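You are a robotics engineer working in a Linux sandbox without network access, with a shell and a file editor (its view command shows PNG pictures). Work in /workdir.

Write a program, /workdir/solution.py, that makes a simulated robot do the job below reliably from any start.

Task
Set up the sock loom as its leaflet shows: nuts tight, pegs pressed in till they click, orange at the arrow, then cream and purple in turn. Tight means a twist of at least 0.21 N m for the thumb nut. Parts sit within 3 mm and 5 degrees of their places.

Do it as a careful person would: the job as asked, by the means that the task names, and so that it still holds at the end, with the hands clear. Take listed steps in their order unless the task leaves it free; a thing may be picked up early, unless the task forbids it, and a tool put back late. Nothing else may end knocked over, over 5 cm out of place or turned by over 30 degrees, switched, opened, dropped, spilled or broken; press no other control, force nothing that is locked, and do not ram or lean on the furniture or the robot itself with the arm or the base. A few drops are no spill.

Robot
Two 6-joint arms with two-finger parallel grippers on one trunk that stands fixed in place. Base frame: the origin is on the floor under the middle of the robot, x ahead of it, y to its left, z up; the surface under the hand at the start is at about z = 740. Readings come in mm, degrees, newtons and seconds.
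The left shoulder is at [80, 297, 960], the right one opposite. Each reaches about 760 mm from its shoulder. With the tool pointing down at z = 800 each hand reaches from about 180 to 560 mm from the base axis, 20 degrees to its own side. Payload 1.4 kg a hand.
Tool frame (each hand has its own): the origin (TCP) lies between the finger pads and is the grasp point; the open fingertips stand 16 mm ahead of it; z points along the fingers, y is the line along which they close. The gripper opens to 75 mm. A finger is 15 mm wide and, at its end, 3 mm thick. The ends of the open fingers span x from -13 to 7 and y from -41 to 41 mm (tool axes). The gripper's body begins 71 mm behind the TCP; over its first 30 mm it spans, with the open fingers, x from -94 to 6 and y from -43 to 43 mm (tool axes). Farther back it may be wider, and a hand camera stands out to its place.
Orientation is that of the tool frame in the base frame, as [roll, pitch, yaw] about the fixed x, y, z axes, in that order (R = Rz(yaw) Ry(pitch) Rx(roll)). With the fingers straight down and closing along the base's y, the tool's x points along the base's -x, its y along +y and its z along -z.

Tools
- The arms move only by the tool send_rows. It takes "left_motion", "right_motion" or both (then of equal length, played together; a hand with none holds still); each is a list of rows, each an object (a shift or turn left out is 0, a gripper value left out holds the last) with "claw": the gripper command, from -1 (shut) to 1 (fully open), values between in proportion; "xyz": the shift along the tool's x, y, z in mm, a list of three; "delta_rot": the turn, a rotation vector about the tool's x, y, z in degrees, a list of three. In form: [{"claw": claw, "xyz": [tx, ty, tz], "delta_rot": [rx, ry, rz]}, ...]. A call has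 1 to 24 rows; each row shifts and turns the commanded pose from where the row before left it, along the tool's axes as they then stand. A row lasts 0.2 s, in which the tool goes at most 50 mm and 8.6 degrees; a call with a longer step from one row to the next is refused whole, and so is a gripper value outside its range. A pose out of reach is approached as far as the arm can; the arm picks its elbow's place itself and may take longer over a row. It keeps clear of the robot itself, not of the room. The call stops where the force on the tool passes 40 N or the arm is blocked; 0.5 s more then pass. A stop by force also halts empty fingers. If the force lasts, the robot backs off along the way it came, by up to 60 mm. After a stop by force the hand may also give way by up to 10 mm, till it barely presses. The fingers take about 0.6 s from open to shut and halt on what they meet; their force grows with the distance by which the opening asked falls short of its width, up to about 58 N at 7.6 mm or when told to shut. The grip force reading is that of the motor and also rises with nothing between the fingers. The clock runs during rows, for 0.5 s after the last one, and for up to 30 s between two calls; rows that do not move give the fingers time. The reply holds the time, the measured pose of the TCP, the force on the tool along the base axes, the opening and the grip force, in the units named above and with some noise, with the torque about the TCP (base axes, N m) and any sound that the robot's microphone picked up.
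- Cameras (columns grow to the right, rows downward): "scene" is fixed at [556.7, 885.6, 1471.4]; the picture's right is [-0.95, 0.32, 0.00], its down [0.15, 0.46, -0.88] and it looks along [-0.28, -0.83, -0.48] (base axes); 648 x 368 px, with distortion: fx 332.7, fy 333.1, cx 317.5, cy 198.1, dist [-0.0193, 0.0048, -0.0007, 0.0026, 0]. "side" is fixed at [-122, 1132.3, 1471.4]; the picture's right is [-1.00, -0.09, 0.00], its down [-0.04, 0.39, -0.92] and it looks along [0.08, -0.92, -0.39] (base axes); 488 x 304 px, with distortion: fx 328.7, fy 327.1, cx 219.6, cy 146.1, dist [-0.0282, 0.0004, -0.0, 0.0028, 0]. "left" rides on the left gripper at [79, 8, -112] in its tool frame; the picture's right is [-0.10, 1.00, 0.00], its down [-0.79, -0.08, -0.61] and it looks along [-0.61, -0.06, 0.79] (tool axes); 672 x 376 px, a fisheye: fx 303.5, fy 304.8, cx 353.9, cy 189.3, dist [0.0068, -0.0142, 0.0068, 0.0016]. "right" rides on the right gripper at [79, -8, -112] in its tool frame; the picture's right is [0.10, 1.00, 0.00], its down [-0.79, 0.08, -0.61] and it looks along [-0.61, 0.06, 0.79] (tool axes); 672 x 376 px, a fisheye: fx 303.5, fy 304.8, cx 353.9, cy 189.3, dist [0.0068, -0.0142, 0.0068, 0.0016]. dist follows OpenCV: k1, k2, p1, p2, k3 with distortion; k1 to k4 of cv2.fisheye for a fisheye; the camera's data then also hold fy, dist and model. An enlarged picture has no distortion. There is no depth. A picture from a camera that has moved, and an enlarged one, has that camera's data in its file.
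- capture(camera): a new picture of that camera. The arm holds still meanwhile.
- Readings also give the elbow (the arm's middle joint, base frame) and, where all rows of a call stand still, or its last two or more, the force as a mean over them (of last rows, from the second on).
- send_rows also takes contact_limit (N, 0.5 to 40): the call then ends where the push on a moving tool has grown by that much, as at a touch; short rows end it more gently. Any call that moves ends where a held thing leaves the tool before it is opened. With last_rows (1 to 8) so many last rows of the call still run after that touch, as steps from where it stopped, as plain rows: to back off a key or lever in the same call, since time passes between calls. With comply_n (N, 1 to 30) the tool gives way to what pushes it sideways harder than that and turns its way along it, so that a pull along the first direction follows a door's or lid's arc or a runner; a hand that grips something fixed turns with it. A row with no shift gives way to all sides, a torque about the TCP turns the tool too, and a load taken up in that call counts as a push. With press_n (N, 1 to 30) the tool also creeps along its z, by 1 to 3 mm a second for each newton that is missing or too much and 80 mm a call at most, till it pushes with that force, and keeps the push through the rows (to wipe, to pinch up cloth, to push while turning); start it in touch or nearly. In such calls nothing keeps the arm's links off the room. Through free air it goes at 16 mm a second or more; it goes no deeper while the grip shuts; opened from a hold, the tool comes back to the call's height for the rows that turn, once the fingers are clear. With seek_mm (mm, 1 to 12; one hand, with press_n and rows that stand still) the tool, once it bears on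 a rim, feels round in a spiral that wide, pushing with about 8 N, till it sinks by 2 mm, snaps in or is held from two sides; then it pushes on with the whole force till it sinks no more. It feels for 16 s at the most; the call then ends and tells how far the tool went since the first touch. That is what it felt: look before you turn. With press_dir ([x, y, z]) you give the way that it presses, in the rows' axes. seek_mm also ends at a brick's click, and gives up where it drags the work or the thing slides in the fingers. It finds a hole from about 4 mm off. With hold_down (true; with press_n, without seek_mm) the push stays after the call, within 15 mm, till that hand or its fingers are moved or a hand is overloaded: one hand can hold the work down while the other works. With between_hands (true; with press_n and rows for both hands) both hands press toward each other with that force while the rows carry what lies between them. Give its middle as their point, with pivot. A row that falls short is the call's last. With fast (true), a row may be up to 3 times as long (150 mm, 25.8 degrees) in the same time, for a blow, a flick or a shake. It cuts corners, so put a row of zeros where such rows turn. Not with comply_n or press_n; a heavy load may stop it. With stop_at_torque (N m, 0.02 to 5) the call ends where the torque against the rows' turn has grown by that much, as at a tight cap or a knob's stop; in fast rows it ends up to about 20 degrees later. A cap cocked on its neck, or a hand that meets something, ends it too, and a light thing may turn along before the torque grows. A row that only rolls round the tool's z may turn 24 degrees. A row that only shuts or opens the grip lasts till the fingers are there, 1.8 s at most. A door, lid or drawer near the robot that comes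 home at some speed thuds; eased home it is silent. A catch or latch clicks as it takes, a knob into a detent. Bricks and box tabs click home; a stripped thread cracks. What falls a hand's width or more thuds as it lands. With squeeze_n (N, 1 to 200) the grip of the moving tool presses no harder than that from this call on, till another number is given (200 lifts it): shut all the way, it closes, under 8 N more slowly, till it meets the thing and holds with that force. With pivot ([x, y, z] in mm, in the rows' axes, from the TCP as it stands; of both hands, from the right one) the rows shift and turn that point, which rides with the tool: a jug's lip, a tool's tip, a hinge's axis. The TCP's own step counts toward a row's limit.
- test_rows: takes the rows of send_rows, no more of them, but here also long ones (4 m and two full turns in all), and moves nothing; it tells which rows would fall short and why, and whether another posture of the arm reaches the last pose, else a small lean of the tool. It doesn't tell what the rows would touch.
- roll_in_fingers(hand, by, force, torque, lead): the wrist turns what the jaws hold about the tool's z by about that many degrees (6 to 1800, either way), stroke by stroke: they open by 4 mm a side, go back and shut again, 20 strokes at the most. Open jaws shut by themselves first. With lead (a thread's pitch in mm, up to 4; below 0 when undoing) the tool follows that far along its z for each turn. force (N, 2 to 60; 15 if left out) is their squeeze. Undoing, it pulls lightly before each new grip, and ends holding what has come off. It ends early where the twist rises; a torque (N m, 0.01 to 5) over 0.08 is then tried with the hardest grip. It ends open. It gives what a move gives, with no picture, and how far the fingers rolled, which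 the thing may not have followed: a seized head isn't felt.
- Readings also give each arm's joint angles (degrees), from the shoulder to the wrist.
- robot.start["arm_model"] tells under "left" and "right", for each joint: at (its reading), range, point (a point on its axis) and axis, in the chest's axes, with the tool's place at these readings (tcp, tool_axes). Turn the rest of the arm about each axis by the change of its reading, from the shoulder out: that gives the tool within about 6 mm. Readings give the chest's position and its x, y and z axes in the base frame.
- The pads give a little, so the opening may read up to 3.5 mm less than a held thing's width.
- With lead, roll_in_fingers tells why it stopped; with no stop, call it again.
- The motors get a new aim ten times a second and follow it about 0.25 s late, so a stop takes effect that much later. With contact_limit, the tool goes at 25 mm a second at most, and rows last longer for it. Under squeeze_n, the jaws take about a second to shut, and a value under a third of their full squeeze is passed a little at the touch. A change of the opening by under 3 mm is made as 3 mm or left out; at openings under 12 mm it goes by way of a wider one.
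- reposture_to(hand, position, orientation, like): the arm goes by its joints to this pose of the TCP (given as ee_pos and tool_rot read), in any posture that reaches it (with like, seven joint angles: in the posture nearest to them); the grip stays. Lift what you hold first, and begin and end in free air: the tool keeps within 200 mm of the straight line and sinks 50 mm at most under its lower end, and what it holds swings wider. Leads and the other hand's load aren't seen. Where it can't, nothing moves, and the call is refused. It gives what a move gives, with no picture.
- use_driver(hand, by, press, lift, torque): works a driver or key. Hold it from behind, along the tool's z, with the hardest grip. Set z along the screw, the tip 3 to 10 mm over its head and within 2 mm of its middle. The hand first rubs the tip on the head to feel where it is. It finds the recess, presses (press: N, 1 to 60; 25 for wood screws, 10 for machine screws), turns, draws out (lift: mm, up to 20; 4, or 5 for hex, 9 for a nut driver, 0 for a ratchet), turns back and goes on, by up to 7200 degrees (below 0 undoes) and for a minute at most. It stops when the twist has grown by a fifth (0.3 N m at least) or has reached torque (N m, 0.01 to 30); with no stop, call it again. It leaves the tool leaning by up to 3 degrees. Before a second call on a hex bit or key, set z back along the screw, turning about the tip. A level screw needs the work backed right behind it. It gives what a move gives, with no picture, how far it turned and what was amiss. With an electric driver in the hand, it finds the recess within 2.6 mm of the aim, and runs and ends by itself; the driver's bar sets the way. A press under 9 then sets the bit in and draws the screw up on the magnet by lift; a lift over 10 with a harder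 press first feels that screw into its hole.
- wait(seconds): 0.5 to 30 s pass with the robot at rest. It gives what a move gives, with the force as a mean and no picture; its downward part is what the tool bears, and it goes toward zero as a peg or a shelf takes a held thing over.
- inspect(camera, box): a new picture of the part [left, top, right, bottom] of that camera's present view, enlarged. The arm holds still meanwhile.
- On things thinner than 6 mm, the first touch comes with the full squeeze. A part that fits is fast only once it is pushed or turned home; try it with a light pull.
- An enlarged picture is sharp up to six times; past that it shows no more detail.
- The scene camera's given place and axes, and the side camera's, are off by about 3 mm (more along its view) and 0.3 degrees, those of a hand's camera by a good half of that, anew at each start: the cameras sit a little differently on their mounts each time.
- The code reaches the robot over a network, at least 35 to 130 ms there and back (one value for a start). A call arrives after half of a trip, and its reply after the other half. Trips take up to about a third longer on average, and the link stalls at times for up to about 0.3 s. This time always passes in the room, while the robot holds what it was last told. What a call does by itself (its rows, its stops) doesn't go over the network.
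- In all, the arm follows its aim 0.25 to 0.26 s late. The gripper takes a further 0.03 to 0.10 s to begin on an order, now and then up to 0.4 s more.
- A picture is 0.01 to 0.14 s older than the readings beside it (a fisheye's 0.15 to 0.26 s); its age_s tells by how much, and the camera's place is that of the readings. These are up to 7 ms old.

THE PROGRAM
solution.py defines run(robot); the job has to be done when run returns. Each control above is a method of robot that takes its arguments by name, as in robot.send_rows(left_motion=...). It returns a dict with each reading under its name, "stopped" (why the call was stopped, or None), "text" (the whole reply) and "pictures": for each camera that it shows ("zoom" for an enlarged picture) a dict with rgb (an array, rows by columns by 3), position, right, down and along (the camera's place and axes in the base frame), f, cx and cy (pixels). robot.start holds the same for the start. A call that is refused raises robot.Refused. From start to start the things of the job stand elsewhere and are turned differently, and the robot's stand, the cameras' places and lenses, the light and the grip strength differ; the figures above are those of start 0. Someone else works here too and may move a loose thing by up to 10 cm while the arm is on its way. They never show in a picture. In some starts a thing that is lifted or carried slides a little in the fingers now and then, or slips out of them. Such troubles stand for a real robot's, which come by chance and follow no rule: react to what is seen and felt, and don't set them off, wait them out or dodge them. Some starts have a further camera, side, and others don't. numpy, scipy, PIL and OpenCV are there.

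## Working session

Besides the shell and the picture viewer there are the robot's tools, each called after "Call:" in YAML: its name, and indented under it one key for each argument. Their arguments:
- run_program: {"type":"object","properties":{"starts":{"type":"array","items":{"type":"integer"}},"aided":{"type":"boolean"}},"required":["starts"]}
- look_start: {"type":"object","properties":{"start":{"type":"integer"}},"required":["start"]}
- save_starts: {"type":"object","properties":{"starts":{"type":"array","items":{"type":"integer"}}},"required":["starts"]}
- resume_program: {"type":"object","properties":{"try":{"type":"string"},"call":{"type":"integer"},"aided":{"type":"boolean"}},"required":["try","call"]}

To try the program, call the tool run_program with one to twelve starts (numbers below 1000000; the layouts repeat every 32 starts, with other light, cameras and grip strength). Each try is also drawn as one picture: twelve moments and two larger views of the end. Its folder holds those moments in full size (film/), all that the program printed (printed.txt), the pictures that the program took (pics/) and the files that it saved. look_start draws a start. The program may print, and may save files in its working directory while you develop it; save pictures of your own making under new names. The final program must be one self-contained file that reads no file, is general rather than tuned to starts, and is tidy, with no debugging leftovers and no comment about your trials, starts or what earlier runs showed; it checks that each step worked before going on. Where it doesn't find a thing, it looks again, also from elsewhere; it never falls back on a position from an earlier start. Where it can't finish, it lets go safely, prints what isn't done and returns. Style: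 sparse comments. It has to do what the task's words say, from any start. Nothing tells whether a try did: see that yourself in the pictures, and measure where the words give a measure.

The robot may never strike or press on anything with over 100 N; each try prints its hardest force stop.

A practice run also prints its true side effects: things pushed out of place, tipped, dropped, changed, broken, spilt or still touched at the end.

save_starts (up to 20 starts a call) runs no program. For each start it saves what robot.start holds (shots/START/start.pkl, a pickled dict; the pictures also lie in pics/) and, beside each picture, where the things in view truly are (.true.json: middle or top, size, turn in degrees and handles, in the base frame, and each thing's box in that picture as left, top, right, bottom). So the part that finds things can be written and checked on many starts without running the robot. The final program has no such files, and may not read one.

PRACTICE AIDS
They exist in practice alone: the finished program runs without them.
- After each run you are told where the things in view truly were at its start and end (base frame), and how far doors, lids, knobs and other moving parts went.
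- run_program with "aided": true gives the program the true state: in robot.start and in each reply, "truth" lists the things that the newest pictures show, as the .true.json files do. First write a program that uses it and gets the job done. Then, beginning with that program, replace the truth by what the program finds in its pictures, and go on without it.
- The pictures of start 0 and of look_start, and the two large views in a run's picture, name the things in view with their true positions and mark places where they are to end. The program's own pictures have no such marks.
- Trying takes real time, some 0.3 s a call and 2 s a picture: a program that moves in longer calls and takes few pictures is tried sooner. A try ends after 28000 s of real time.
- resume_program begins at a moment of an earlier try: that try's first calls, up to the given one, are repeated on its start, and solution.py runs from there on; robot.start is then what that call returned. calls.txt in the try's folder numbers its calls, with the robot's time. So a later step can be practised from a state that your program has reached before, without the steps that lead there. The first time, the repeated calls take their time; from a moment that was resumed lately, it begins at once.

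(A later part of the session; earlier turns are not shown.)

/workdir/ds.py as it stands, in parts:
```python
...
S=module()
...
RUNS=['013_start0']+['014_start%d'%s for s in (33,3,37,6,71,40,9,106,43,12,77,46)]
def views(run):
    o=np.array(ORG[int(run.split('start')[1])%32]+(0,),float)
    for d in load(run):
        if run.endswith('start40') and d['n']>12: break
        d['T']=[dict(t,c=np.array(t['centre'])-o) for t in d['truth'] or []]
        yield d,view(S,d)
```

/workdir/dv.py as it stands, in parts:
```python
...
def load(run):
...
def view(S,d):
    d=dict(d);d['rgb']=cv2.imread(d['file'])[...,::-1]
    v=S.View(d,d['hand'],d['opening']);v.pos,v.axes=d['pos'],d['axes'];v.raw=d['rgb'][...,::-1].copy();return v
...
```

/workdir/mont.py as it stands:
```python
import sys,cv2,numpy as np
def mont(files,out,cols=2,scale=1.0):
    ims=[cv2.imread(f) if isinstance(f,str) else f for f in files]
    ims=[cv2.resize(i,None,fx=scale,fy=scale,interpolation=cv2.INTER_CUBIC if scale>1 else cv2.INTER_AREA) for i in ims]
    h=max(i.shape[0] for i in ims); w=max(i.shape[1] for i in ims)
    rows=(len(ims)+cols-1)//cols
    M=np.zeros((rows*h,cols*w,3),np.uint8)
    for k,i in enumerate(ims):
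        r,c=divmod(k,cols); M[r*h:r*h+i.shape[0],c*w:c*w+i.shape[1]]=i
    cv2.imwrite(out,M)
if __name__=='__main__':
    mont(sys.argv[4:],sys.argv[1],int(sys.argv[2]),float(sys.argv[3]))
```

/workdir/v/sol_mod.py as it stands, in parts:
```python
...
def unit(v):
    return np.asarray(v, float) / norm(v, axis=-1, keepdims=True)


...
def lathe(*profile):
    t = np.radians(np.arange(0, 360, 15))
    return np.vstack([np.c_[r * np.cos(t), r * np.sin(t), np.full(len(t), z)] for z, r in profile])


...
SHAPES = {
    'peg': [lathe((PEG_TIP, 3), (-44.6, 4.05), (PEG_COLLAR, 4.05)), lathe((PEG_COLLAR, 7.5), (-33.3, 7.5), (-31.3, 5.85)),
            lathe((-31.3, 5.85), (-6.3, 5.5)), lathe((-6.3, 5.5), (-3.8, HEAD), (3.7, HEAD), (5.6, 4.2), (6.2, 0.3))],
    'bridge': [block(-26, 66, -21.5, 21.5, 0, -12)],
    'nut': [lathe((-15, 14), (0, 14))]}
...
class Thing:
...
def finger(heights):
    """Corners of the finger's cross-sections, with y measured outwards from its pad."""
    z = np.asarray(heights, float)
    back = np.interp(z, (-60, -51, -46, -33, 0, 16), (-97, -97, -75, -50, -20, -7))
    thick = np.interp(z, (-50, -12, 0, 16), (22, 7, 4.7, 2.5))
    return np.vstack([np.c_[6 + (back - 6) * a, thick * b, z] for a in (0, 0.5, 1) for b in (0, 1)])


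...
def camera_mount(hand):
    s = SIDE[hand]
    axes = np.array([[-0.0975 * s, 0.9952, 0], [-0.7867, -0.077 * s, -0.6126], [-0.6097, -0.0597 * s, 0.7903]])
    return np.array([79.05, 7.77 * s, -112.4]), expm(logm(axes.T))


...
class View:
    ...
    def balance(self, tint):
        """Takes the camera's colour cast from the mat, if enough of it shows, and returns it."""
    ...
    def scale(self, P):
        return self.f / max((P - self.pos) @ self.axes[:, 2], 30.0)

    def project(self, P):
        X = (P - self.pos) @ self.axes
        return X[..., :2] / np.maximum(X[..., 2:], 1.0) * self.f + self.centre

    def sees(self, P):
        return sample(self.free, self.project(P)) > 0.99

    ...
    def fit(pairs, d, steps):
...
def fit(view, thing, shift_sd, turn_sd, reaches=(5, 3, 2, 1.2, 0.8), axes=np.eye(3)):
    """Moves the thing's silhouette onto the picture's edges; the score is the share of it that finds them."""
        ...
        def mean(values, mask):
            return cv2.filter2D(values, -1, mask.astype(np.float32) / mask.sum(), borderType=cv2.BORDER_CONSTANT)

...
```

```bash
cd /workdir && cat x7.py x8.py x9.py ds.py p2.py p3.py p4.py
```

```text
def run(robot):
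    rng=np.random.default_rng(0); things=[]
    arms=[Arm(robot,h,things) for h in SIDE]
    for a in arms:
        s=SIDE[a.hand]; TAG[0]='cal'; a.calibrate(); seen=[]
        origin=ORG if a.hand=='right' else np.round((LOOM_GUESS-a.errors[ORIGIN]-[40,10,0])/50)*50+[40,10,0]; ORG=origin
        TAG[0]='survey'
        for y in (400,290,180,60):
            for x in (-165,-50,70):
                t=np.array([x,s*y,757.]); cell=t+np.array([[i*55,j*55,0] for i in (-1,0,1) for j in (-1,0,1)])
                if seen and np.any([v.sees(cell)&(unit(v.pos-cell)[:,2]>0.8) for v in seen],0).all(): continue
                q=a.viewpoint(t,310,rng)
                if q is None: q=a.viewpoint(t,250,rng)
                if q is None: print('no view',t); continue
                a.travel(q); seen.append(a.look())
        TAG[0]='close'
        T=[np.array(t['centre'])-origin for t in robot.start['truth']]
        T=[t for t in T if t[1]*s>0]; T.sort(key=lambda t:t[2])
        a.grip(30)
        for t in T[:4]:
            q=a.viewpoint(t,200,rng)
            if q is None: print('no view',t); continue
            a.travel(q); a.look()
        a.travel(PARK); print('origin',LOOM_GUESS-a.errors[ORIGIN])
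def push(arm,point,force):
    s=arm.strain(point,force)
    lead=s+np.clip(s/0.5,-1,1)*BAND
    arm.play([arm.motor+lead],rest=2)
def run(robot):
    rng=np.random.default_rng(0)
    (a,),things,T,o=setup(robot)
    L={440:12,540:35,490:24,590:45,390:10}[int(o[0])]
    peg=min([t for t in things if t.p[1]<0],key=lambda t:-t.p[1]+abs(t.p[0]+30)); peg.p=RACK_HOLES[norm(RACK_HOLES-peg.p,axis=1).argmin()]-PEG_COLLAR*UP
    pad=np.array([-1.,0,9]); R=tool(0,L); p=peg.p-R@pad
    a.grip(36); a.travel(a.joints(p+50*UP,R)); a.look(); a.line(p+25*UP,R); v=a.look(); 
    z=a.zoom(peg.beads()[:,:3],14); f=standing_peg(z,peg.p+PEG_COLLAR*UP); note(z,[f]); print('standing',f.p-peg.p,f.score,'view',z.n)
    a.settle(p+12*UP,R); a.line(p,R); print('miss',a.settle(p,R,pad))
    a.grip(0); info(a,'grip'); P,Q=a.pose(); things.remove(peg)
    a.held=Thing('peg','cream',Q.T@(peg.p-P),Q.T); print('expected ball',a.held.p)
    a.line(P+35*UP,Q,step=6); a.look(); measure(a)
    for k in (2,9,6,11,3):
        hole=RAIL_HOLES[k]; yaw=heading(hole+o-foot('right'))*0.7; out=rot('z',yaw)[:,0]; across=rot('z',yaw)[:,1]
        R=upright(a,tool(yaw,L)); tip=a.held.at(0,0,PEG_TIP); q=a.joints(hole+12*UP-R@tip,R)
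        if a.margin(q)<2: print('unreachable',k,q); continue
        a.travel(q); print('hole',k)
        for attempt in range(6):
            a.line(hole+10*UP-R@tip,R); v=a.look(); z=measure(a,hole[None]); tip=a.held.at(0,0,PEG_TIP); R=upright(a,tool(yaw,L))
            a.heard=''; err=rng.uniform(-1.6,1.6,2); goal=hole+out*err[0]+across*err[1]; tilt=(8,13)[attempt%2]
            Rt=expm(-across*np.radians(tilt))@R
            def where():
                P,Q=a.pose(); return rot('z',-yaw)@(P+Q@tip-hole)
            start=goal+2*out
            a.line(start+3*UP-Rt@tip,Rt); a.settle(start+3*UP-Rt@tip,Rt,tip,tol=0.7,weights=(1,1,.5,.3,.3,.1)); w0=where()
            a.line(start-2*UP-Rt@tip,Rt,step=2); w1=where()
            t=np.linspace(0,1,5)[1:,None]; s=a.strain(tip,-2*UP)
            a.follow(a.joints(start-2*UP-t*(6*out+2*UP)-Rt@tip,np.broadcast_to(Rt,(4,3,3))),s); w2=where()
            Rs=expm(-across*np.radians(tilt)*(1-t))@R
            a.follow(a.joints(goal-(4+3*t)*UP-(4-3*t)*out-Rs@tip,Rs),s); w3=where()
            ok=w3[2]<-3.5
            print('  try tilt',tilt,'err',err,'hover',w0,'landed',w1,'slid',w2,'straight',w3,'F',np.array(a.reply['right_ft_force']),a.heard,'IN' if ok else '')
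            if ok and k==3: goal=hole; break
            P,Q=a.pose(); a.line(P+(6-w3[2])*UP,Q,step=4)
        else: 
            a.line(goal+15*UP-R@tip,R); continue
        for F in (3,6,9,12,16,20,24):
            a.heard=''
            try: push(a,tip,-F*UP)
            except Trouble as e: print('stopped',e); break
            P,Q=a.pose(); print('   F',F,P+Q@tip-goal,np.degrees(logm(Q@R.T)),'read',np.array(a.reply['right_ft_force']),a.heard)
            if a.heard: break
        for F in (8,0): push(a,tip,-F*UP)
        P,Q=a.pose(); print('   relaxed',P+Q@tip-goal,np.degrees(logm(Q@R.T)))
        a.grip(24); info(a,'open'); P,Q=a.pose(); a.line(P+30*UP,Q); a.look(); info(a,'end',a.heard)
def push(arm,point,force,torque=np.zeros(3)):
    s=arm.strain(point,force,torque)
    lead=s+np.clip(s/0.5,-1,1)*BAND
    arm.play([arm.motor+lead],rest=2)
def refit(a,t):
    v=a.look(); c=[f for f in (bridges(v) if t.kind=='bridge' else nuts(v)) if norm(f.middle()-t.middle())<15]
    f=max(c,key=lambda f:f.score) if c else fit(v,t,(2,2,1),(1,1,2)); note(v,[f]); print('refit',f.middle()-t.middle(),'%.2f %.2f'%(f.score,f.seen),len(c),'view',v.n); return f
def hold(a,sd,turn):
    p,R=a.pose(); h=a.held; g=Thing(h.kind,h.colour,p+R@h.p,R@h.R)
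    v=a.zoom(g.beads()[:,:3],14); f=fit(v,g,sd,turn,(4,2.5,1.5,.8,.5,.4),R); note(v,[g,f])
    a.held=Thing(h.kind,h.colour,R.T@(f.p-p),R.T@f.R); print('   held',a.held.p,'moved',a.held.p-h.p,np.degrees(logm(a.held.R@h.R.T)),'%.2f %.2f'%(f.score,f.seen),'view',v.n)
    sp=dark_spots(v)
    if len(sp): print('   spots',[(f.R.T@(v.on_plane(s[:2],f.p[2])-f.p))[:2] for s in sp if norm(v.on_plane(s[:2],f.p[2])-f.p)<70])
def run(robot):
    rng=np.random.default_rng(0)
    (a,),things,T,o=setup(robot)
    t=[t for t in T if 'bridge' in t['name'] and t['c'][1]<0][0]; R0=rot('z',t['yaw'])
    b=Thing('bridge','brown',t['c']+6*UP-R0@[20,0,0],R0)
    a.grip(62); a.travel(a.viewpoint(t['c'],260,rng)); b=refit(a,b); print('bridge x',b.R[:,0])
    G=rot('z',90); stud=STUDS[1]; best=None
    for flip in (0,180):
        R=rot('z',flip)@tool(0,10); p=np.array([8,0,-10.5])-R@[6,0,16]*[1,1,1]+rot('z',flip)@[-5,0,0]
        m=min(a.margin(a.joints(b.p+b.R@p,b.R@R)),a.margin(a.joints(stud-14*UP+G@p,G@R))); print(flip,m,p)
        if best is None or m>best[0]: best=m,p,R
    _,gp,gR=best
    a.travel(a.joints(b.p+b.R@gp+45*UP,b.R@gR)); b=refit(a,b); p,R=b.p+b.R@gp,b.R@gR
    a.line(p+18*UP,R,step=8); a.settle(p+18*UP,R); a.line(p,R,step=2.5); info(a,"low",p); print('miss',a.settle(p,R)); a.grip(0,30); info(a,'grip')
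    P,Q=a.pose(); a.held=Thing('bridge','brown',Q.T@(b.p-P),Q.T@b.R); a.line(P+30*UP,Q); hold(a,(1.5,1.5,1.5),(2,3,2))
    def pose(z,yaw=0,off=np.zeros(3)):
        R=rot('z',yaw)@G@a.held.R.T; return stud+off+(z+12)*UP-R@a.held.p,R
    def where():
        P,Q=a.pose(); return np.r_[P+Q@a.held.at(0,0,-12)-stud,np.degrees(logm(Q@a.held.R@G.T))]
    a.travel(a.joints(*pose(14))); v=a.look(); print('holes',v.holes); hold(a,(1.5,1.5,1.5),(2,3,2))
    for attempt in range(8):
        pt=a.held.at(0,0,-12); a.line(*pose(3)); a.settle(*pose(3),pt,tol=.5,weights=(1,1,.5,.5,.5,.7)); w0=where()
        a.line(*pose(-6),step=2); w=where(); print('  peck',w0,w,np.array(a.reply['right_ft_force']))
        if w[2]<-3.5: break
    a.line(*pose(-18),step=3); print('  down',where(),np.array(a.reply['right_ft_force'])); a.look(); 
    for yaw in (2,-2,3,-3,4,-4):
        if where()[2]<-17: break
        a.line(*pose(-21,yaw),step=2); print('  wiggle',yaw,where(),np.array(a.reply['right_ft_force']))
    a.line(*pose(-28),step=3); print('  seated',where(),np.array(a.reply['right_ft_force']),a.heard)
    push(a,pt,0*UP); a.grip(58); a.held=None; P,Q=a.pose(); a.line(P+45*UP,Q); b=Thing('bridge','brown',stud-14*UP,G); refit(a,b); things.append(b)
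    t=min([t for t in T if 'nut' in t['name']],key=lambda t:t['c'][1]); n=Thing('nut','brass',t['c']+8*UP,np.eye(3))
    R=tool(0,0); a.grip(48); a.travel(a.joints(n.p+45*UP-R@[0,0,6],R)); n=refit(a,n); p=n.p-R@[0,0,6]
    a.line(p+18*UP,R,step=8); a.settle(p+18*UP,R); a.line(p,R,step=2.5); info(a,"low",p); print('miss',a.settle(p,R)); a.grip(0,20); info(a,'grip')
    P,Q=a.pose(); a.held=Thing('nut','brass',Q.T@(n.p-P),Q.T); a.line(P+30*UP,Q); hold(a,(1.5,1.5,1.5),(2,2,2))
    R=upright(a,R); pt=a.held.at(0,0,-15)
    def where():
        P,Q=a.pose(); return P+Q@pt-stud
    a.travel(a.joints(stud+16*UP-R@pt,R)); v=a.look(); print('holes',v.holes); hold(a,(1.5,1.5,1.5),(2,2,2)); a.zoom(stud[None],10)
    R=upright(a,R); pt=a.held.at(0,0,-15)
    for attempt in range(5):
        a.line(stud+3*UP-R@pt,R); a.settle(stud+3*UP-R@pt,R,pt,tol=.5,weights=(1,1,.5,.5,.5,.1)); w0=where()
        a.line(stud-7*UP-R@pt,R,step=2); w=where(); print('  peck',w0,w,np.array(a.reply['right_ft_force']),a.heard)
        if w[2]<-3: break
    a.look(); a.zoom(stud[None],25)
    for k in range(14):
        r=robot.roll_in_fingers(hand='right',by=720,force=15,lead=1.0,torque=0.3); a.cmd=None; a.read(r); info(a,'roll',where())
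        v=a.zoom(stud[None],25)
        if 'twist' in r['text'] or 'torque' in str(r['stopped']): break
    for tq in (0.4,0.55,0.7,0.9,1.1,1.4,1.8):
        r=robot.roll_in_fingers(hand='right',by=90,force=58,lead=1.0,torque=tq); a.cmd=None; a.read(r); info(a,'tq %.2f'%tq,where())
        if 'crack' in r['text']: break
    a.zoom(stud[None],25)
from dv import *
np.set_printoptions(precision=2,suppress=True,linewidth=190)
S=module()
ORG={0:(440,-90),1:(440,-90),2:(490,-90),3:(540,-190),4:(540,-140),5:(540,-40),6:(390,-90),7:(490,-140),8:(540,-90),9:(590,-40),10:(490,-90),11:(390,-140),12:(440,-240),13:(540,-90),14:(540,-90),15:(440,-40)}
RUNS=['013_start0']+['014_start%d'%s for s in (33,3,37,6,71,40,9,106,43,12,77,46)]
def views(run):
    o=np.array(ORG[int(run.split('start')[1])%32]+(0,),float)
    for d in load(run):
        if run.endswith('start40') and d['n']>12: break
        d['T']=[dict(t,c=np.array(t['centre'])-o) for t in d['truth'] or []]
        yield d,view(S,d)
from ds import *
import time,multiprocessing as mp
cv2.setNumThreads(1)
def job(run):
    out=[];tint={}
    for d,v in views(run):
        if d['tag']=='cal' and d['n'] not in (0,): continue
        tint[d['hand']]=v.balance(tint.get(d['hand'],np.zeros(2)))
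        t0=time.time();T=S.loose_things(v,0.3)
        vis=[bool(v.sees(t['c']+np.array([[0,0,0],[28,0,0],[-28,0,0],[0,28,0],[0,-28,0.]])).all() and S.unit(v.pos-t['c'])[2]>.75) for t in d['T']]
        out.append(dict(run=run,n=d['n'],tag=d['tag'],holes=d['holes'],T=d['T'],vis=vis,dt=time.time()-t0,found=[(t.kind,t.colour,t.p,t.R,t.score,t.seen,t.middle()) for t in T]))
    return out
if __name__=='__main__':
    with mp.Pool(2) as P: R=sum(P.map(job,RUNS[:int(sys.argv[1])]),[])
    pickle.dump(R,open('v/det.pkl','wb')); print(len(R),np.mean([r['dt'] for r in R]))
from ds import *
R=pickle.load(open('v/det.pkl','rb'))
tp={};fp={};miss=[];bad=[]
for run in RUNS:
    Q=[r for r in R if r['run']==run]
    strong=[(r['n'],f) for r in Q for f in r['found'] if f[4]>.6]
    for r in Q:
        for t,vis in zip(r['T'],r['vis']):
            k=t['name'].split()[1]
            if k=='peg': k=('cream' if t['c'][1]<0 else 'purple')+('S' if t['c'][2]>770 else 'T' if t['c'][2]<756 else '')
            m=[f for f in r['found'] if f[0] in t['name'] and np.linalg.norm(f[6]-t['c'])<7]
            if vis:
                tp.setdefault(k,[]).append((m[0][4] if m else 0,*(m[0][6]-t['c'] if m else [np.nan]*3)))
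                if not m or m[0][4]<.55: miss.append((run,r['n'],k,t['c'],round(m[0][4],2) if m else 0))
        for f in r['found']:
            known=any(f[0] in t['name'] and np.linalg.norm(f[6]-t['c'])<7 for t in r['T'])
            twins=[g for n,g in strong if n!=r['n'] and g[0]==f[0] and np.linalg.norm(g[6]-f[6])<5]
            ax=2 if f[0]=='peg' else 0
            flip=f[0]!='nut' and len(twins)>1 and np.mean([g[3][:,ax]@f[3][:,ax] for g in twins])<-.3
            if flip or not known and (not twins or f[0]!='peg'):
                fp.setdefault(f[1],[]).append(f[4])
                if f[4]>.5: bad.append((run,r['n'],f[1]+(' flip' if flip else ''),f[6],round(f[4],2)))
for k,v in tp.items():
    v=np.array(v);print(k.ljust(8),len(v),'score pct',np.percentile(v[:,0],[2,5,10,25,50,90]),'err',np.nanmean(v[:,1:],0),np.nanstd(v[:,1:],0))
for k,v in fp.items(): print('false',k,len(v),np.sort(v)[::-1][:10])
pickle.dump((miss,bad),open('v/mb.pkl','wb'));print(len(miss),len(bad))
from ds import *
R=pickle.load(open('v/det.pkl','rb'));L=pickle.load(open('v/mb.pkl','rb'))[int(sys.argv[1])];ims=[]
if len(sys.argv)>2: L=[l for l in L if sys.argv[2] in l[2]]
for run,n,k,c,s in L[::max(1,-(-len(L)//40))]:
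    d=load(run)[n];v=view(S,d);im=cv2.resize(v.raw,None,fx=2,fy=2,interpolation=cv2.INTER_CUBIC);v.f*=2;v.centre=v.centre*2+.5
    r=[r for r in R if r['run']==run and r['n']==n][0];draw(S,v,im,[f[:5] for f in r['found']])
    u=v.project(c);h=int((65 if 'br' in k else 42)*v.scale(c));im=cv2.resize(cv2.getRectSubPix(im,(2*h,2*h),tuple(u)),(200,200),interpolation=cv2.INTER_AREA)
    cv2.putText(im,'%s %d %s %.2f'%(run[9:],n,k,s),(2,12),0,.45,(0,0,255));ims.append(im)
mont(ims,'v/a.png',8,1)
```

View /workdir/start0/pics/000_scene.png

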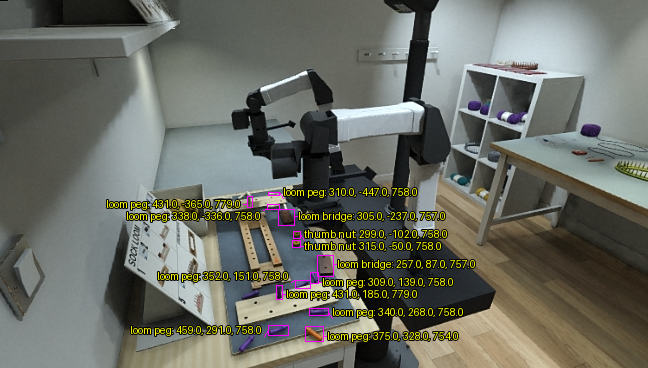

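```bash
cd /workdir && ls runs/019_start0 runs/019_start0/pics && cat runs/019_start0/printed.txt | cut -c1-260 && cat runs/019_start0/calls.txt | tail -15 | cut -c1-200; python3 dv.py 019_start0 3 0.6 12e 13e 14e 15e 16e 17e; cat f1.py f2.py
```

```text
runs/019_start0:
calls.txt
extra.pkl
film
film.png
pics
printed.txt
solution.py
views.pkl

runs/019_start0/pics:
000_left.json
000_left.png
000_right.json
000_right.png
000_scene.json
000_scene.png
000_side.json
000_side.png
003_zoom.json
003_zoom.png
006_zoom.json
006_zoom.png
008_zoom.json
008_zoom.png
011_zoom.json
011_zoom.png
014_zoom.json
014_zoom.png
018_zoom.json
018_zoom.png
034_zoom.json
034_zoom.png
036_zoom.json
036_zoom.png
037_zoom.json
037_zoom.png
046_zoom.json
046_zoom.png
052_zoom.json
052_zoom.png
056_zoom.json
056_zoom.png
067_zoom.json
067_zoom.png
069_zoom.json
069_zoom.png
070_zoom.json
070_zoom.png
071_zoom.json
071_zoom.png
081_zoom.json
081_zoom.png
082_zoom.json
082_zoom.png
origin [440. -90.   0.]
refit [ 0.4 -0.1 -1.7] 0.89 1.00 1 view 4
bridge x [0. 1. 0.]
0 26.96302988142287 [6.1 0.  6.3]
180 18.287515301417557 [ 9.9 -0.   6.3]
refit [-0.6  1.3  0.1] 0.77 1.00 1 view 5
low t29.9 [-138.4 -160.1  770. ] F [-2.   1.3 10.8] e [-0.7  1.8  0.9 -1.8 -1.3 -1.3] w 61.9 0.1 [] [-135.4 -159.8  767.7]
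miss [ 3.1  0.8 -1.1  0.4 -0.5 -0.4]
grip t39.3 [-135.4 -160.4  768.7] F [-5.3  0.6 22.5] e [-0.6  3.9  1.  -2.3 -1.4 -1.2] w 42.3 28.5 []
   held [6.7 1.3 5.9] moved [ 0.1  1.2 -0.4] [-0.2  0.5 -0.3] 0.98 0.72 view 6
   spots [array([54.4,  0.2]), array([32.7, 28.7]), array([-0.7,  0.2])]
holes 3
   held [6.7 1.3 5.9] moved [ 0. -0.  0.] [-0.1 -0.   0. ] 0.97 0.72 view 8
   spots [array([54. ,  0.3]), array([-0.7,  0.2]), array([48.5, 37.5]), array([-18.1, -24.1])]
  peck [-0.2  0.4  2.   0.5 -0.4  0.3] [ 0.6 -1.  -5.7  0.1 -0.3 -0.1] [-0.7  1.3  3.2]
  down [  0.5   0.3 -18.9   0.2  -0.1  -0.3] [ 1.2 -0.7  2.9]
  seated [ -0.3   0.2 -26.3  -0.1   0.1  -0.1] [0.5 0.1 5.4] 
refit [-0.6  0.4 -1.1] 0.78 1.00 1 view 10
refit [ 2.4  2.6 -2.2] 0.60 1.00 1 view 11
low t72.5 [-139.5   -7.8  769.3] F [1.4 0.2 2.3] e [ 0.2  1.3  0.5 -0.4 -0.8  0.8] w 48.4 0.0 [] [-138.7   -9.5  769.8]
miss [ 0.4  0.2  0.9 -0.5 -0.3  0.5]
grip t77.6 [-139.1   -9.8  768.7] F [1.3 1.3 5. ] e [-0.3  1.2  0.4 -0.4 -0.6  0.9] w 26.6 16.8 []
   held [-2.2  1.8  4.3] moved [-1.8  1.5 -0.5] [-0.4 -0.3  0.2] 0.50 0.57 view 12
   spots [array([  4.5, -22.1]), array([0.2, 5.2]), array([-1.6, 11.7]), array([ 3.5, 14.9]), array([ 1.7, -0.3])]
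holes 9
   held [-2.5  2.   4.9] moved [-0.3  0.2  0.6] [ 0.1 -0.  -0.1] 0.58 0.57 view 14
   spots [array([-13.4,   4.3]), array([ 0.9, 18.7]), array([-11.7,  14.7]), array([-30.8,  17.4])]
  peck [ 0.4 -0.   2.4] [ 0.9  1.  -3.1] [-0.1 -0.8  6.8] 
Traceback (most recent call last):
  File "solution.py", line 969, in run
    r=robot.roll_in_fingers(hand='right',by=720,force=15,lead=1.0,torque=0.3); a.cmd=None; a.read(r); info(a,'roll',where())
                                                                                                      ~~~~^^^^^^^^^^^^^^^^^^
  File "solution.py", line 880, in info
    print(tag,'t%.1f'%r['time_s'],p,'F',np.array(r[h+'_ft_force']),'e',a.cmd-a.motor,'w',a.opening,r[h+'_grasp_force'],extra,*more)
                                                                       ~~~~~^~~~~~~~
TypeError: unsupported operand type(s) for -: 'NoneType' and 'float'
55 79.5 s inspect
56 82.0 s send_rows
57 82.1 s inspect
58 82.3 s inspect
59 82.5 s inspect
60 84.0 s send_rows
61 85.2 s send_rows
62 86.4 s send_rows
63 87.7 s send_rows
64 88.9 s send_rows
65 90.1 s send_rows
66 92.3 s send_rows
67 92.4 s inspect
68 92.6 s inspect
69 114.9 s roll_in_fingers
from dv import *
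np.set_printoptions(precision=2,suppress=True,linewidth=190)
S=module()
def lathe(*profile):
    t=np.radians(np.arange(0,360,7.5))
    return np.vstack([np.c_[r*np.cos(t),r*np.sin(t),np.full(len(t),z)] for z,r in profile])
names='rs ch ls tc cone rb0 rb1 h0 h1 h2 rh h3 r3'.split()
x0=np.array([4.05,1.1,10,2.5,2,5.87,5.5,39.7,41.8,49.4,6.5,51.3,4.0])
def shapes(x):
    rs,ch,ls,tc,cone,rb0,rb1,h0,h1,h2,rh,h3,r3=x;o=-46
    return [lathe((o,rs-ch),(o+ch,rs),(o+ls,rs)),lathe((o+ls,7.5),(o+ls+tc,7.5),(o+ls+tc+cone,rb0)),lathe((o+ls+tc+cone,rb0),(o+h0,rb1)),lathe((o+h0,rb1),(o+h1,rh),(o+h2,rh),(o+h3,r3),(o+52,0.3))]
D=[]
for run,idx in (('015_start8',(8,10,12,14,18,20)),('015_start0',(8,10,12,14,16,20,22))):
    V=load(run)
    for i in idx:
        d=V[i];v=view(S,d);v.balance(d['tint']);k,c,p,R,s=d['extra'][0]
        D.append([v,S.Thing(k,c,p+(p-v.pos)*0.01+R[:,2]*0.3,R),d,run,i])
x=x0.copy()
for it in range(3,16):
    S.SHAPES['peg']=shapes(x);A=[];B=[]
    for e in D:
        v=e[0];t=e[1]=S.fit(v,e[1],(3,3,3),(5,5,5),(1.5,1,.6) if it<4 else (.5,.4))
        pcs=shapes(x);P,n=S.outline(v,[S.place(t.p,t.R,s) for s in pcs],3);ok=v.sees(P);P,n=P[ok],n[ok]
        off,st,_=S.find_edges(v,P,n,8 if it<6 else 4,'cream')
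        L=(P-t.p)@t.R;allp=np.vstack(pcs)
        # sensitivities through the two nearest vertices
        Jx=[];dist=np.linalg.norm(L[:,None]-allp,axis=2)
        rr=np.hypot(allp[:,0],allp[:,1])[::48];zz=allp[::48,2];r=np.hypot(L[:,0],L[:,1]);z=L[:,2]
        a=np.c_[rr,zz][:-1];b=np.c_[rr,zz][1:];u=np.clip(((np.c_[r,z][:,None]-a)*(b-a)).sum(2)/np.maximum(((b-a)**2).sum(1),1e-9),0,1)
        dd=np.linalg.norm(np.c_[r,z][:,None]-a-u[...,None]*(b-a),axis=2);k=dd.argmin(1);u=u[np.arange(len(k)),k]
        for j in range(len(x)):
            y=x.copy();y[j]+=.01;q=np.vstack(shapes(y));dr=(np.hypot(q[:,0],q[:,1])[::48]-rr)*100;dz=(q[::48,2]-zz)*100
            mr=dr[k]*(1-u)+dr[k+1]*u;mz=dz[k]*(1-u)+dz[k+1]*u
            dL=np.c_[L[:,:2]/np.maximum(r,1e-6)[:,None]*mr[:,None],mz]
            Jx.append(((v.project(P+0.01*dL@t.R.T)-v.project(P))*n).sum(1)*100)
        Jx=np.array(Jx).T;Jp=np.einsum('ij,ijk->ik',n,S.pixel_jacobian(v.f,v.pos,v.axes,P,t.p)[1])
        w=np.sqrt(st/(1+(off/(3 if it<6 else 1.2))**2))[:,None];Jp=Jp*w
        Pm=np.eye(len(P))-Jp@np.linalg.pinv(Jp,1e-6);A.append(Pm@(Jx*w));B.append(Pm@(off*w[:,0]))
    A=np.vstack(A);B=np.concatenate(B);x=x+np.linalg.solve(A.T@A+20*np.eye(len(x)),A.T@B)
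print(dict(zip(names,x.round(2))),B.std())
ims=[]
for v,t,d,run,i in D:
    p,R=d['tool'];h=R.T@(t.p-p);a=-R.T@t.R[:,2];print(run,i,h,'b %.1f'%np.degrees(np.arctan2(a[0],a[2])),'tip',h+46*a,'%.2f'%t.score)
    if (run[-1],i) in (('8',20),('8',10),('0',12)):
        im=cv2.resize(v.raw,None,fx=1.5,fy=1.5,interpolation=cv2.INTER_CUBIC);v.f*=1.5;v.centre=v.centre*1.5+.25;im=(255*(im/255.)**.6).astype(np.uint8)
        draw(S,v,im,[(t.kind,t.colour,t.p,t.R,1)]);ims.append(im[::-1,::-1][30:800,300:720])
mont(ims,'v/a.png',3,1.2)
from ds import *
out={'bridge':[],'nut':[]};rails=[]
def tri(rays):
    A=sum(np.eye(3)-np.outer(d,d) for o,d in rays);b=sum((np.eye(3)-np.outer(d,d))@o for o,d in rays)
    P=np.linalg.solve(A,b);return P,max(np.linalg.norm(np.cross(P-o,d)) for o,d in rays),np.linalg.eigvalsh(A)[0]
for run in RUNS:
    G=[]
    for d,v in views(run):
        if d['holes']<8: continue
        sp=S.dark_spots(v)
        for t in d['T']:
            k=t['name'].split()[1]
            if k=='peg' or t['tilt']: continue
            for s in sp:
                P=v.on_plane(s[:2],t['foot_top_z'][1]+1)
                if np.linalg.norm((P-t['c'])[:2])<(40 if k=='bridge' else 5):
                    for g in G:
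                        if np.linalg.norm(g[1]-P)<5: g[2].append((v.pos,S.unit(P-v.pos)));break
                    else: G.append((k,P,[(v.pos,S.unit(P-v.pos))],t))
    for k,P,rays,t in G:
        if len(rays)>1:
            P,e,c=tri(rays)
            if c>.1 and e<.5: out[k].append(P[2]-t['foot_top_z'][1]); print(run,k,len(rays),P,'%.2f %.2f'%(e,c),t['foot_top_z'],(S.rot('z',-t['yaw'])@(P-t['c']))[:2])
for k in out: print(k,np.median(out[k]),len(out[k]))
```

View /workdir/v/a.png

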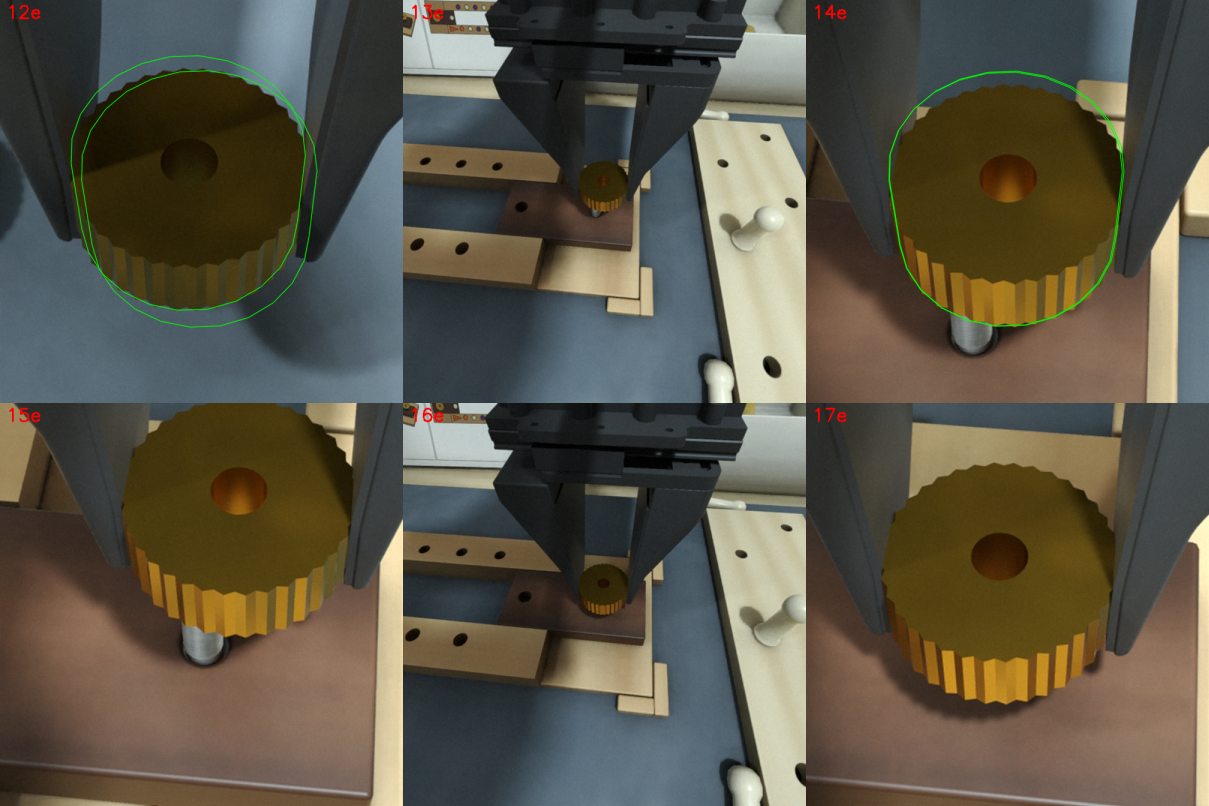

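```bash
cd /workdir && cat > f3.py <<'EOF'
from ds import *
L=[]
for run in RUNS:
    for d,v in views(run):
        if d['holes']<5: continue
        for t in d['T']:
            if 'nut' in t['name'] and v.sees(t['c']+np.array([[0,0,0],[20,0,0],[-20,0,0],[0,20,0],[0,-20,0.]])).all():
                L.append((S.unit(v.pos-t['c'])[2],v.scale(t['c']),run,d['n'],t['c'],t))
L.sort(key=lambda l:l[0]); ims=[]
print(L[0][5])
for e,s,run,n,c,t in L[:12]:
    d=load(run)[n];v=view(S,d);u=v.project(c);h=int(24*v.scale(c))
    im=cv2.resize(cv2.getRectSubPix(v.raw,(2*h,2*h),tuple(u)),(300,300),interpolation=cv2.INTER_CUBIC)[::-1,::-1].copy()
    cv2.putText(im,'%s %d el%.0f'%(run[9:],n,np.degrees(np.arcsin(e))),(2,12),0,.45,(0,0,255));ims.append(im)
mont(ims,'v/a.png',4,1)
EOF
python3 f3.py
```

```text
{'name': 'thumb nut', 'centre': [446.0, -234.0, 758.0], 'size': [28.0, 28.0, 15.0], 'yaw': -163.0, 'tilt': 0, 'foot_top_z': [751.0, 766.0], 'c': array([-94., -44., 758.])}
```

View /workdir/v/a.png

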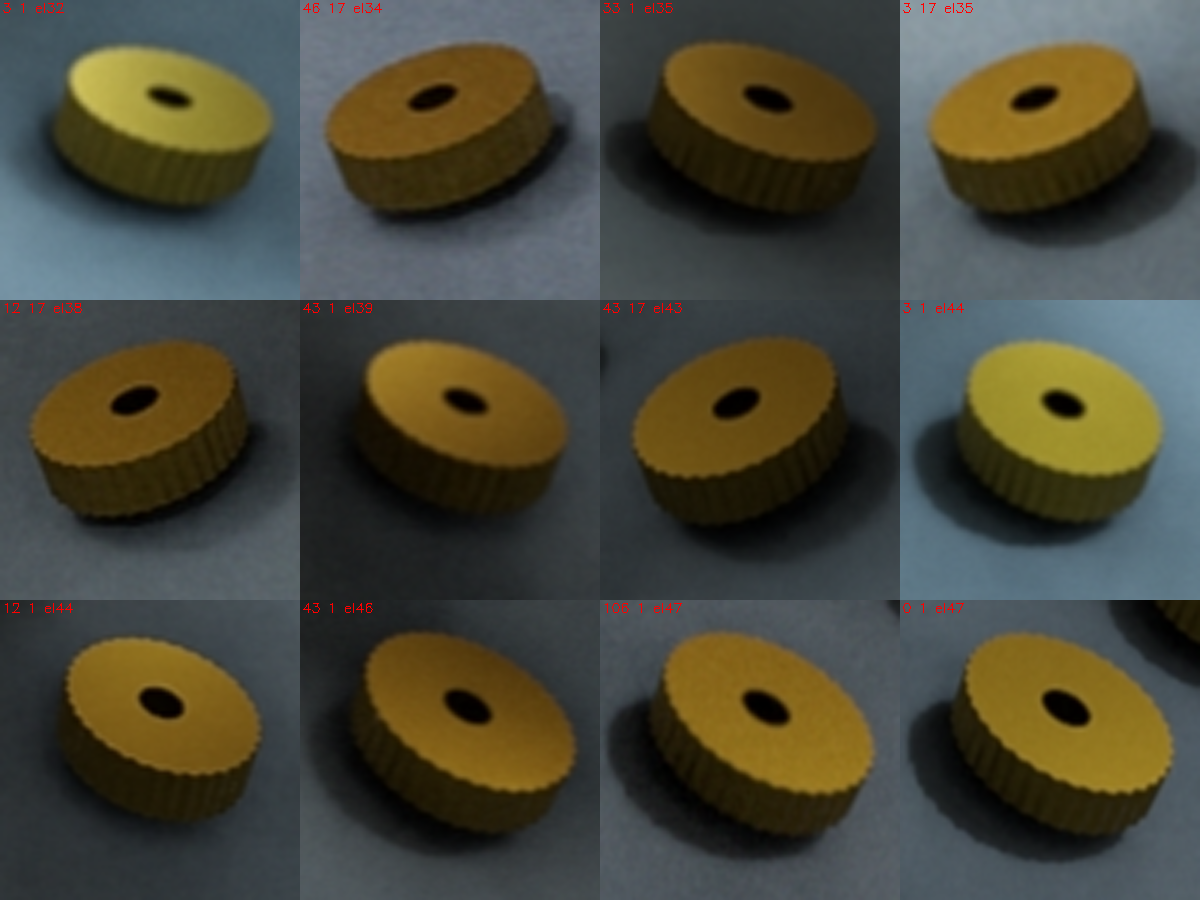

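```bash
cd /workdir && cat > f4.py <<'EOF'
from ds import *
V=load('019_start0')
for th in (8,8.5,9,9.5,10,11):
  for r in (13.4,13.7,14):
    S.SHAPES['nut']=[S.lathe((-th,r),(0,r))]
    out=[]
    for i in (11,12,14,15,17):
        d=V[i];v=view(S,d);v.balance(d['tint']);k,c,p,R,s=(d.get('extra') or V[14]['extra'])[-1]
        P,Q=d['tool']
        if i>11:
            p=P+Q@[0,0,5];R=np.eye(3)
        f=S.fit(v,S.Thing(k,c,p,R),(3,3,3),(2,2,2),(4,2.5,1.5,.8,.5,.4))
        out.append('%.2f %s'%(f.score,Q.T@(f.p-P) if i>11 else f.p))
    print(th,r,*out)
EOF
python3 f4.py
```

```text
8 13.4 0.43 [-138.53   -9.79  764.54] 0.75 [ 4.51  0.78 -1.43] 0.76 [ 4.3   0.57 -1.15] 0.00 [ 4.46  0.94 -1.3 ] 0.80 [ 4.82  0.73 -1.94]
8 13.7 0.75 [-141.39   -9.84  768.23] 0.86 [ 3.68  1.05 -0.18] 0.81 [ 3.64  0.98 -0.08] 0.00 [3.02 1.07 0.95] 0.81 [ 3.69  1.05 -0.21]
8 14 0.82 [-140.44   -9.74  766.1 ] 0.93 [2.51 1.2  1.56] 0.91 [2.4  1.12 1.83] 0.00 [-0. -0.  5.] 0.85 [2.37 1.2  1.77]
8.5 13.4 0.41 [-138.31   -9.78  764.21] 0.79 [ 4.    0.75 -0.91] 0.80 [ 4.1   0.69 -1.06] 0.00 [ 4.09  0.92 -0.91] 0.85 [ 4.41  0.82 -1.56]
8.5 13.7 0.84 [-141.56   -9.86  768.5 ] 0.82 [3.1  1.1  0.43] 0.83 [3.05 0.95 0.58] 0.00 [2.68 1.1  1.28] 0.82 [3.21 1.05 0.27]
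8.5 14 0.86 [-140.19   -9.7   765.74] 0.87 [1.89 1.28 2.29] 0.85 [1.89 1.15 2.35] 0.00 [-0. -0.  5.] 0.84 [1.92 1.25 2.23]
9 13.4 0.41 [-138.72   -9.89  764.75] 0.82 [ 3.7   0.86 -0.66] 0.88 [ 3.95  0.83 -1.01] 0.00 [ 3.62  0.98 -0.43] 0.90 [ 4.06  0.88 -1.22]
9 13.7 0.88 [-141.16   -9.8   767.98] 0.83 [2.51 1.08 1.11] 0.86 [2.55 0.97 1.08] 0.00 [2.25 1.14 1.67] 0.87 [2.73 1.06 0.75]
9 14 0.89 [-139.81   -9.63  765.2 ] 0.85 [1.39 1.34 2.77] 0.85 [1.43 1.22 2.74] 0.00 [-0. -0.  5.] 0.85 [1.56 1.32 2.51]
9.5 13.4 0.58 [-141.12   -9.87  768.75] 0.92 [ 3.46  1.   -0.53] 0.93 [ 3.49  0.93 -0.51] 0.75 [2.22 0.69 1.66] 0.93 [ 3.61  0.95 -0.77]
9.5 13.7 0.91 [-140.88   -9.77  767.62] 0.89 [2.08 1.15 1.54] 0.92 [2.14 1.08 1.5 ] 0.00 [-0. -0.  5.] 0.94 [2.27 1.11 1.26]
9.5 14 0.91 [-139.39   -9.57  764.58] 0.87 [0.93 1.36 3.26] 0.88 [1.03 1.32 3.15] 0.00 [-0. -0.  5.] 0.90 [1.09 1.36 3.  ]
10 13.4 0.79 [-141.92   -9.92  770.01] 0.94 [ 3.03  1.06 -0.1 ] 0.94 [ 3.02  0.99 -0.02] 0.00 [2.38 0.98 0.98] 0.91 [ 3.03  1.03 -0.09]
10 13.7 0.92 [-140.52   -9.72  767.11] 0.93 [1.63 1.24 2.  ] 0.95 [1.66 1.16 2.03] 0.00 [-0. -0.  5.] 0.94 [1.76 1.17 1.79]
10 14 0.92 [-139.03   -9.53  764.08] 0.91 [0.3 1.4 4. ] 0.94 [0.31 1.32 4.03] 0.00 [-0. -0.  5.] 0.94 [0.45 1.35 3.79]
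11 13.4 0.88 [-141.29   -9.84  769.13] 0.83 [1.65 1.16 1.56] 0.82 [1.33 0.94 2.11] 0.00 [1.68 1.15 1.6 ] 0.84 [1.54 1.08 1.73]
11 13.7 0.90 [-139.82   -9.63  766.11] 0.90 [0.51 1.41 3.28] 0.86 [0.39 1.2  3.54] 0.00 [-0.16  1.19  4.45] 0.87 [0.54 1.3  3.23]
11 14 0.90 [-138.38   -9.44  763.15] 0.91 [-0.77  1.5   5.16] 0.93 [-0.72  1.38  5.17] 0.00 [-0. -0.  5.] 0.89 [-0.68  1.43  5.04]
```

```bash
cd /workdir
cat > f5.py <<'EOF'
from ds import *
ims=[]
for run in RUNS[:3]:
  for hand in ('left','right'):
    G=[]
    for d,v in views(run):
        if d['hand']!=hand or d['opening']<74: continue
        L=np.log(v.rgb+14).mean(2); g=np.hypot(cv2.Sobel(L,-1,1,0,scale=.25),cv2.Sobel(L,-1,0,1,scale=.25)); G.append(g/(g+.1)); last=v
    g=np.median(G[:5],0); im=cv2.cvtColor((g*255).astype(np.uint8),cv2.COLOR_GRAY2BGR)
    v=last; v.pos,v.axes=S.camera_mount(hand); print(v.f,im.shape,d['opening'])
    for s in (1,-1):
        P=(S.finger((16,0,-12,-33))+[0,37.5,0])*[1,s,1]
        u=v.project(np.array([0,s*39,2.])); k=5
        c=cv2.resize(cv2.getRectSubPix(im,(80,100),tuple(u)),None,fx=k,fy=k,interpolation=cv2.INTER_CUBIC)
        for p in v.project(P): cv2.circle(c,tuple(((p-u+[40,50])*k-.5).round().astype(int)),2,(0,0,255),-1)
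        ims.append(c[::-1,::-1])
mont(ims,'v/a.png',4,.8)
EOF
python3 f5.py
```

```text
420.6 (672, 672, 3) 30.5
420.6 (672, 672, 3) 30.5
420.6 (672, 672, 3) 30.3
420.6 (672, 672, 3) 30.3
420.6 (672, 672, 3) 30.1
420.6 (672, 672, 3) 30.1
```

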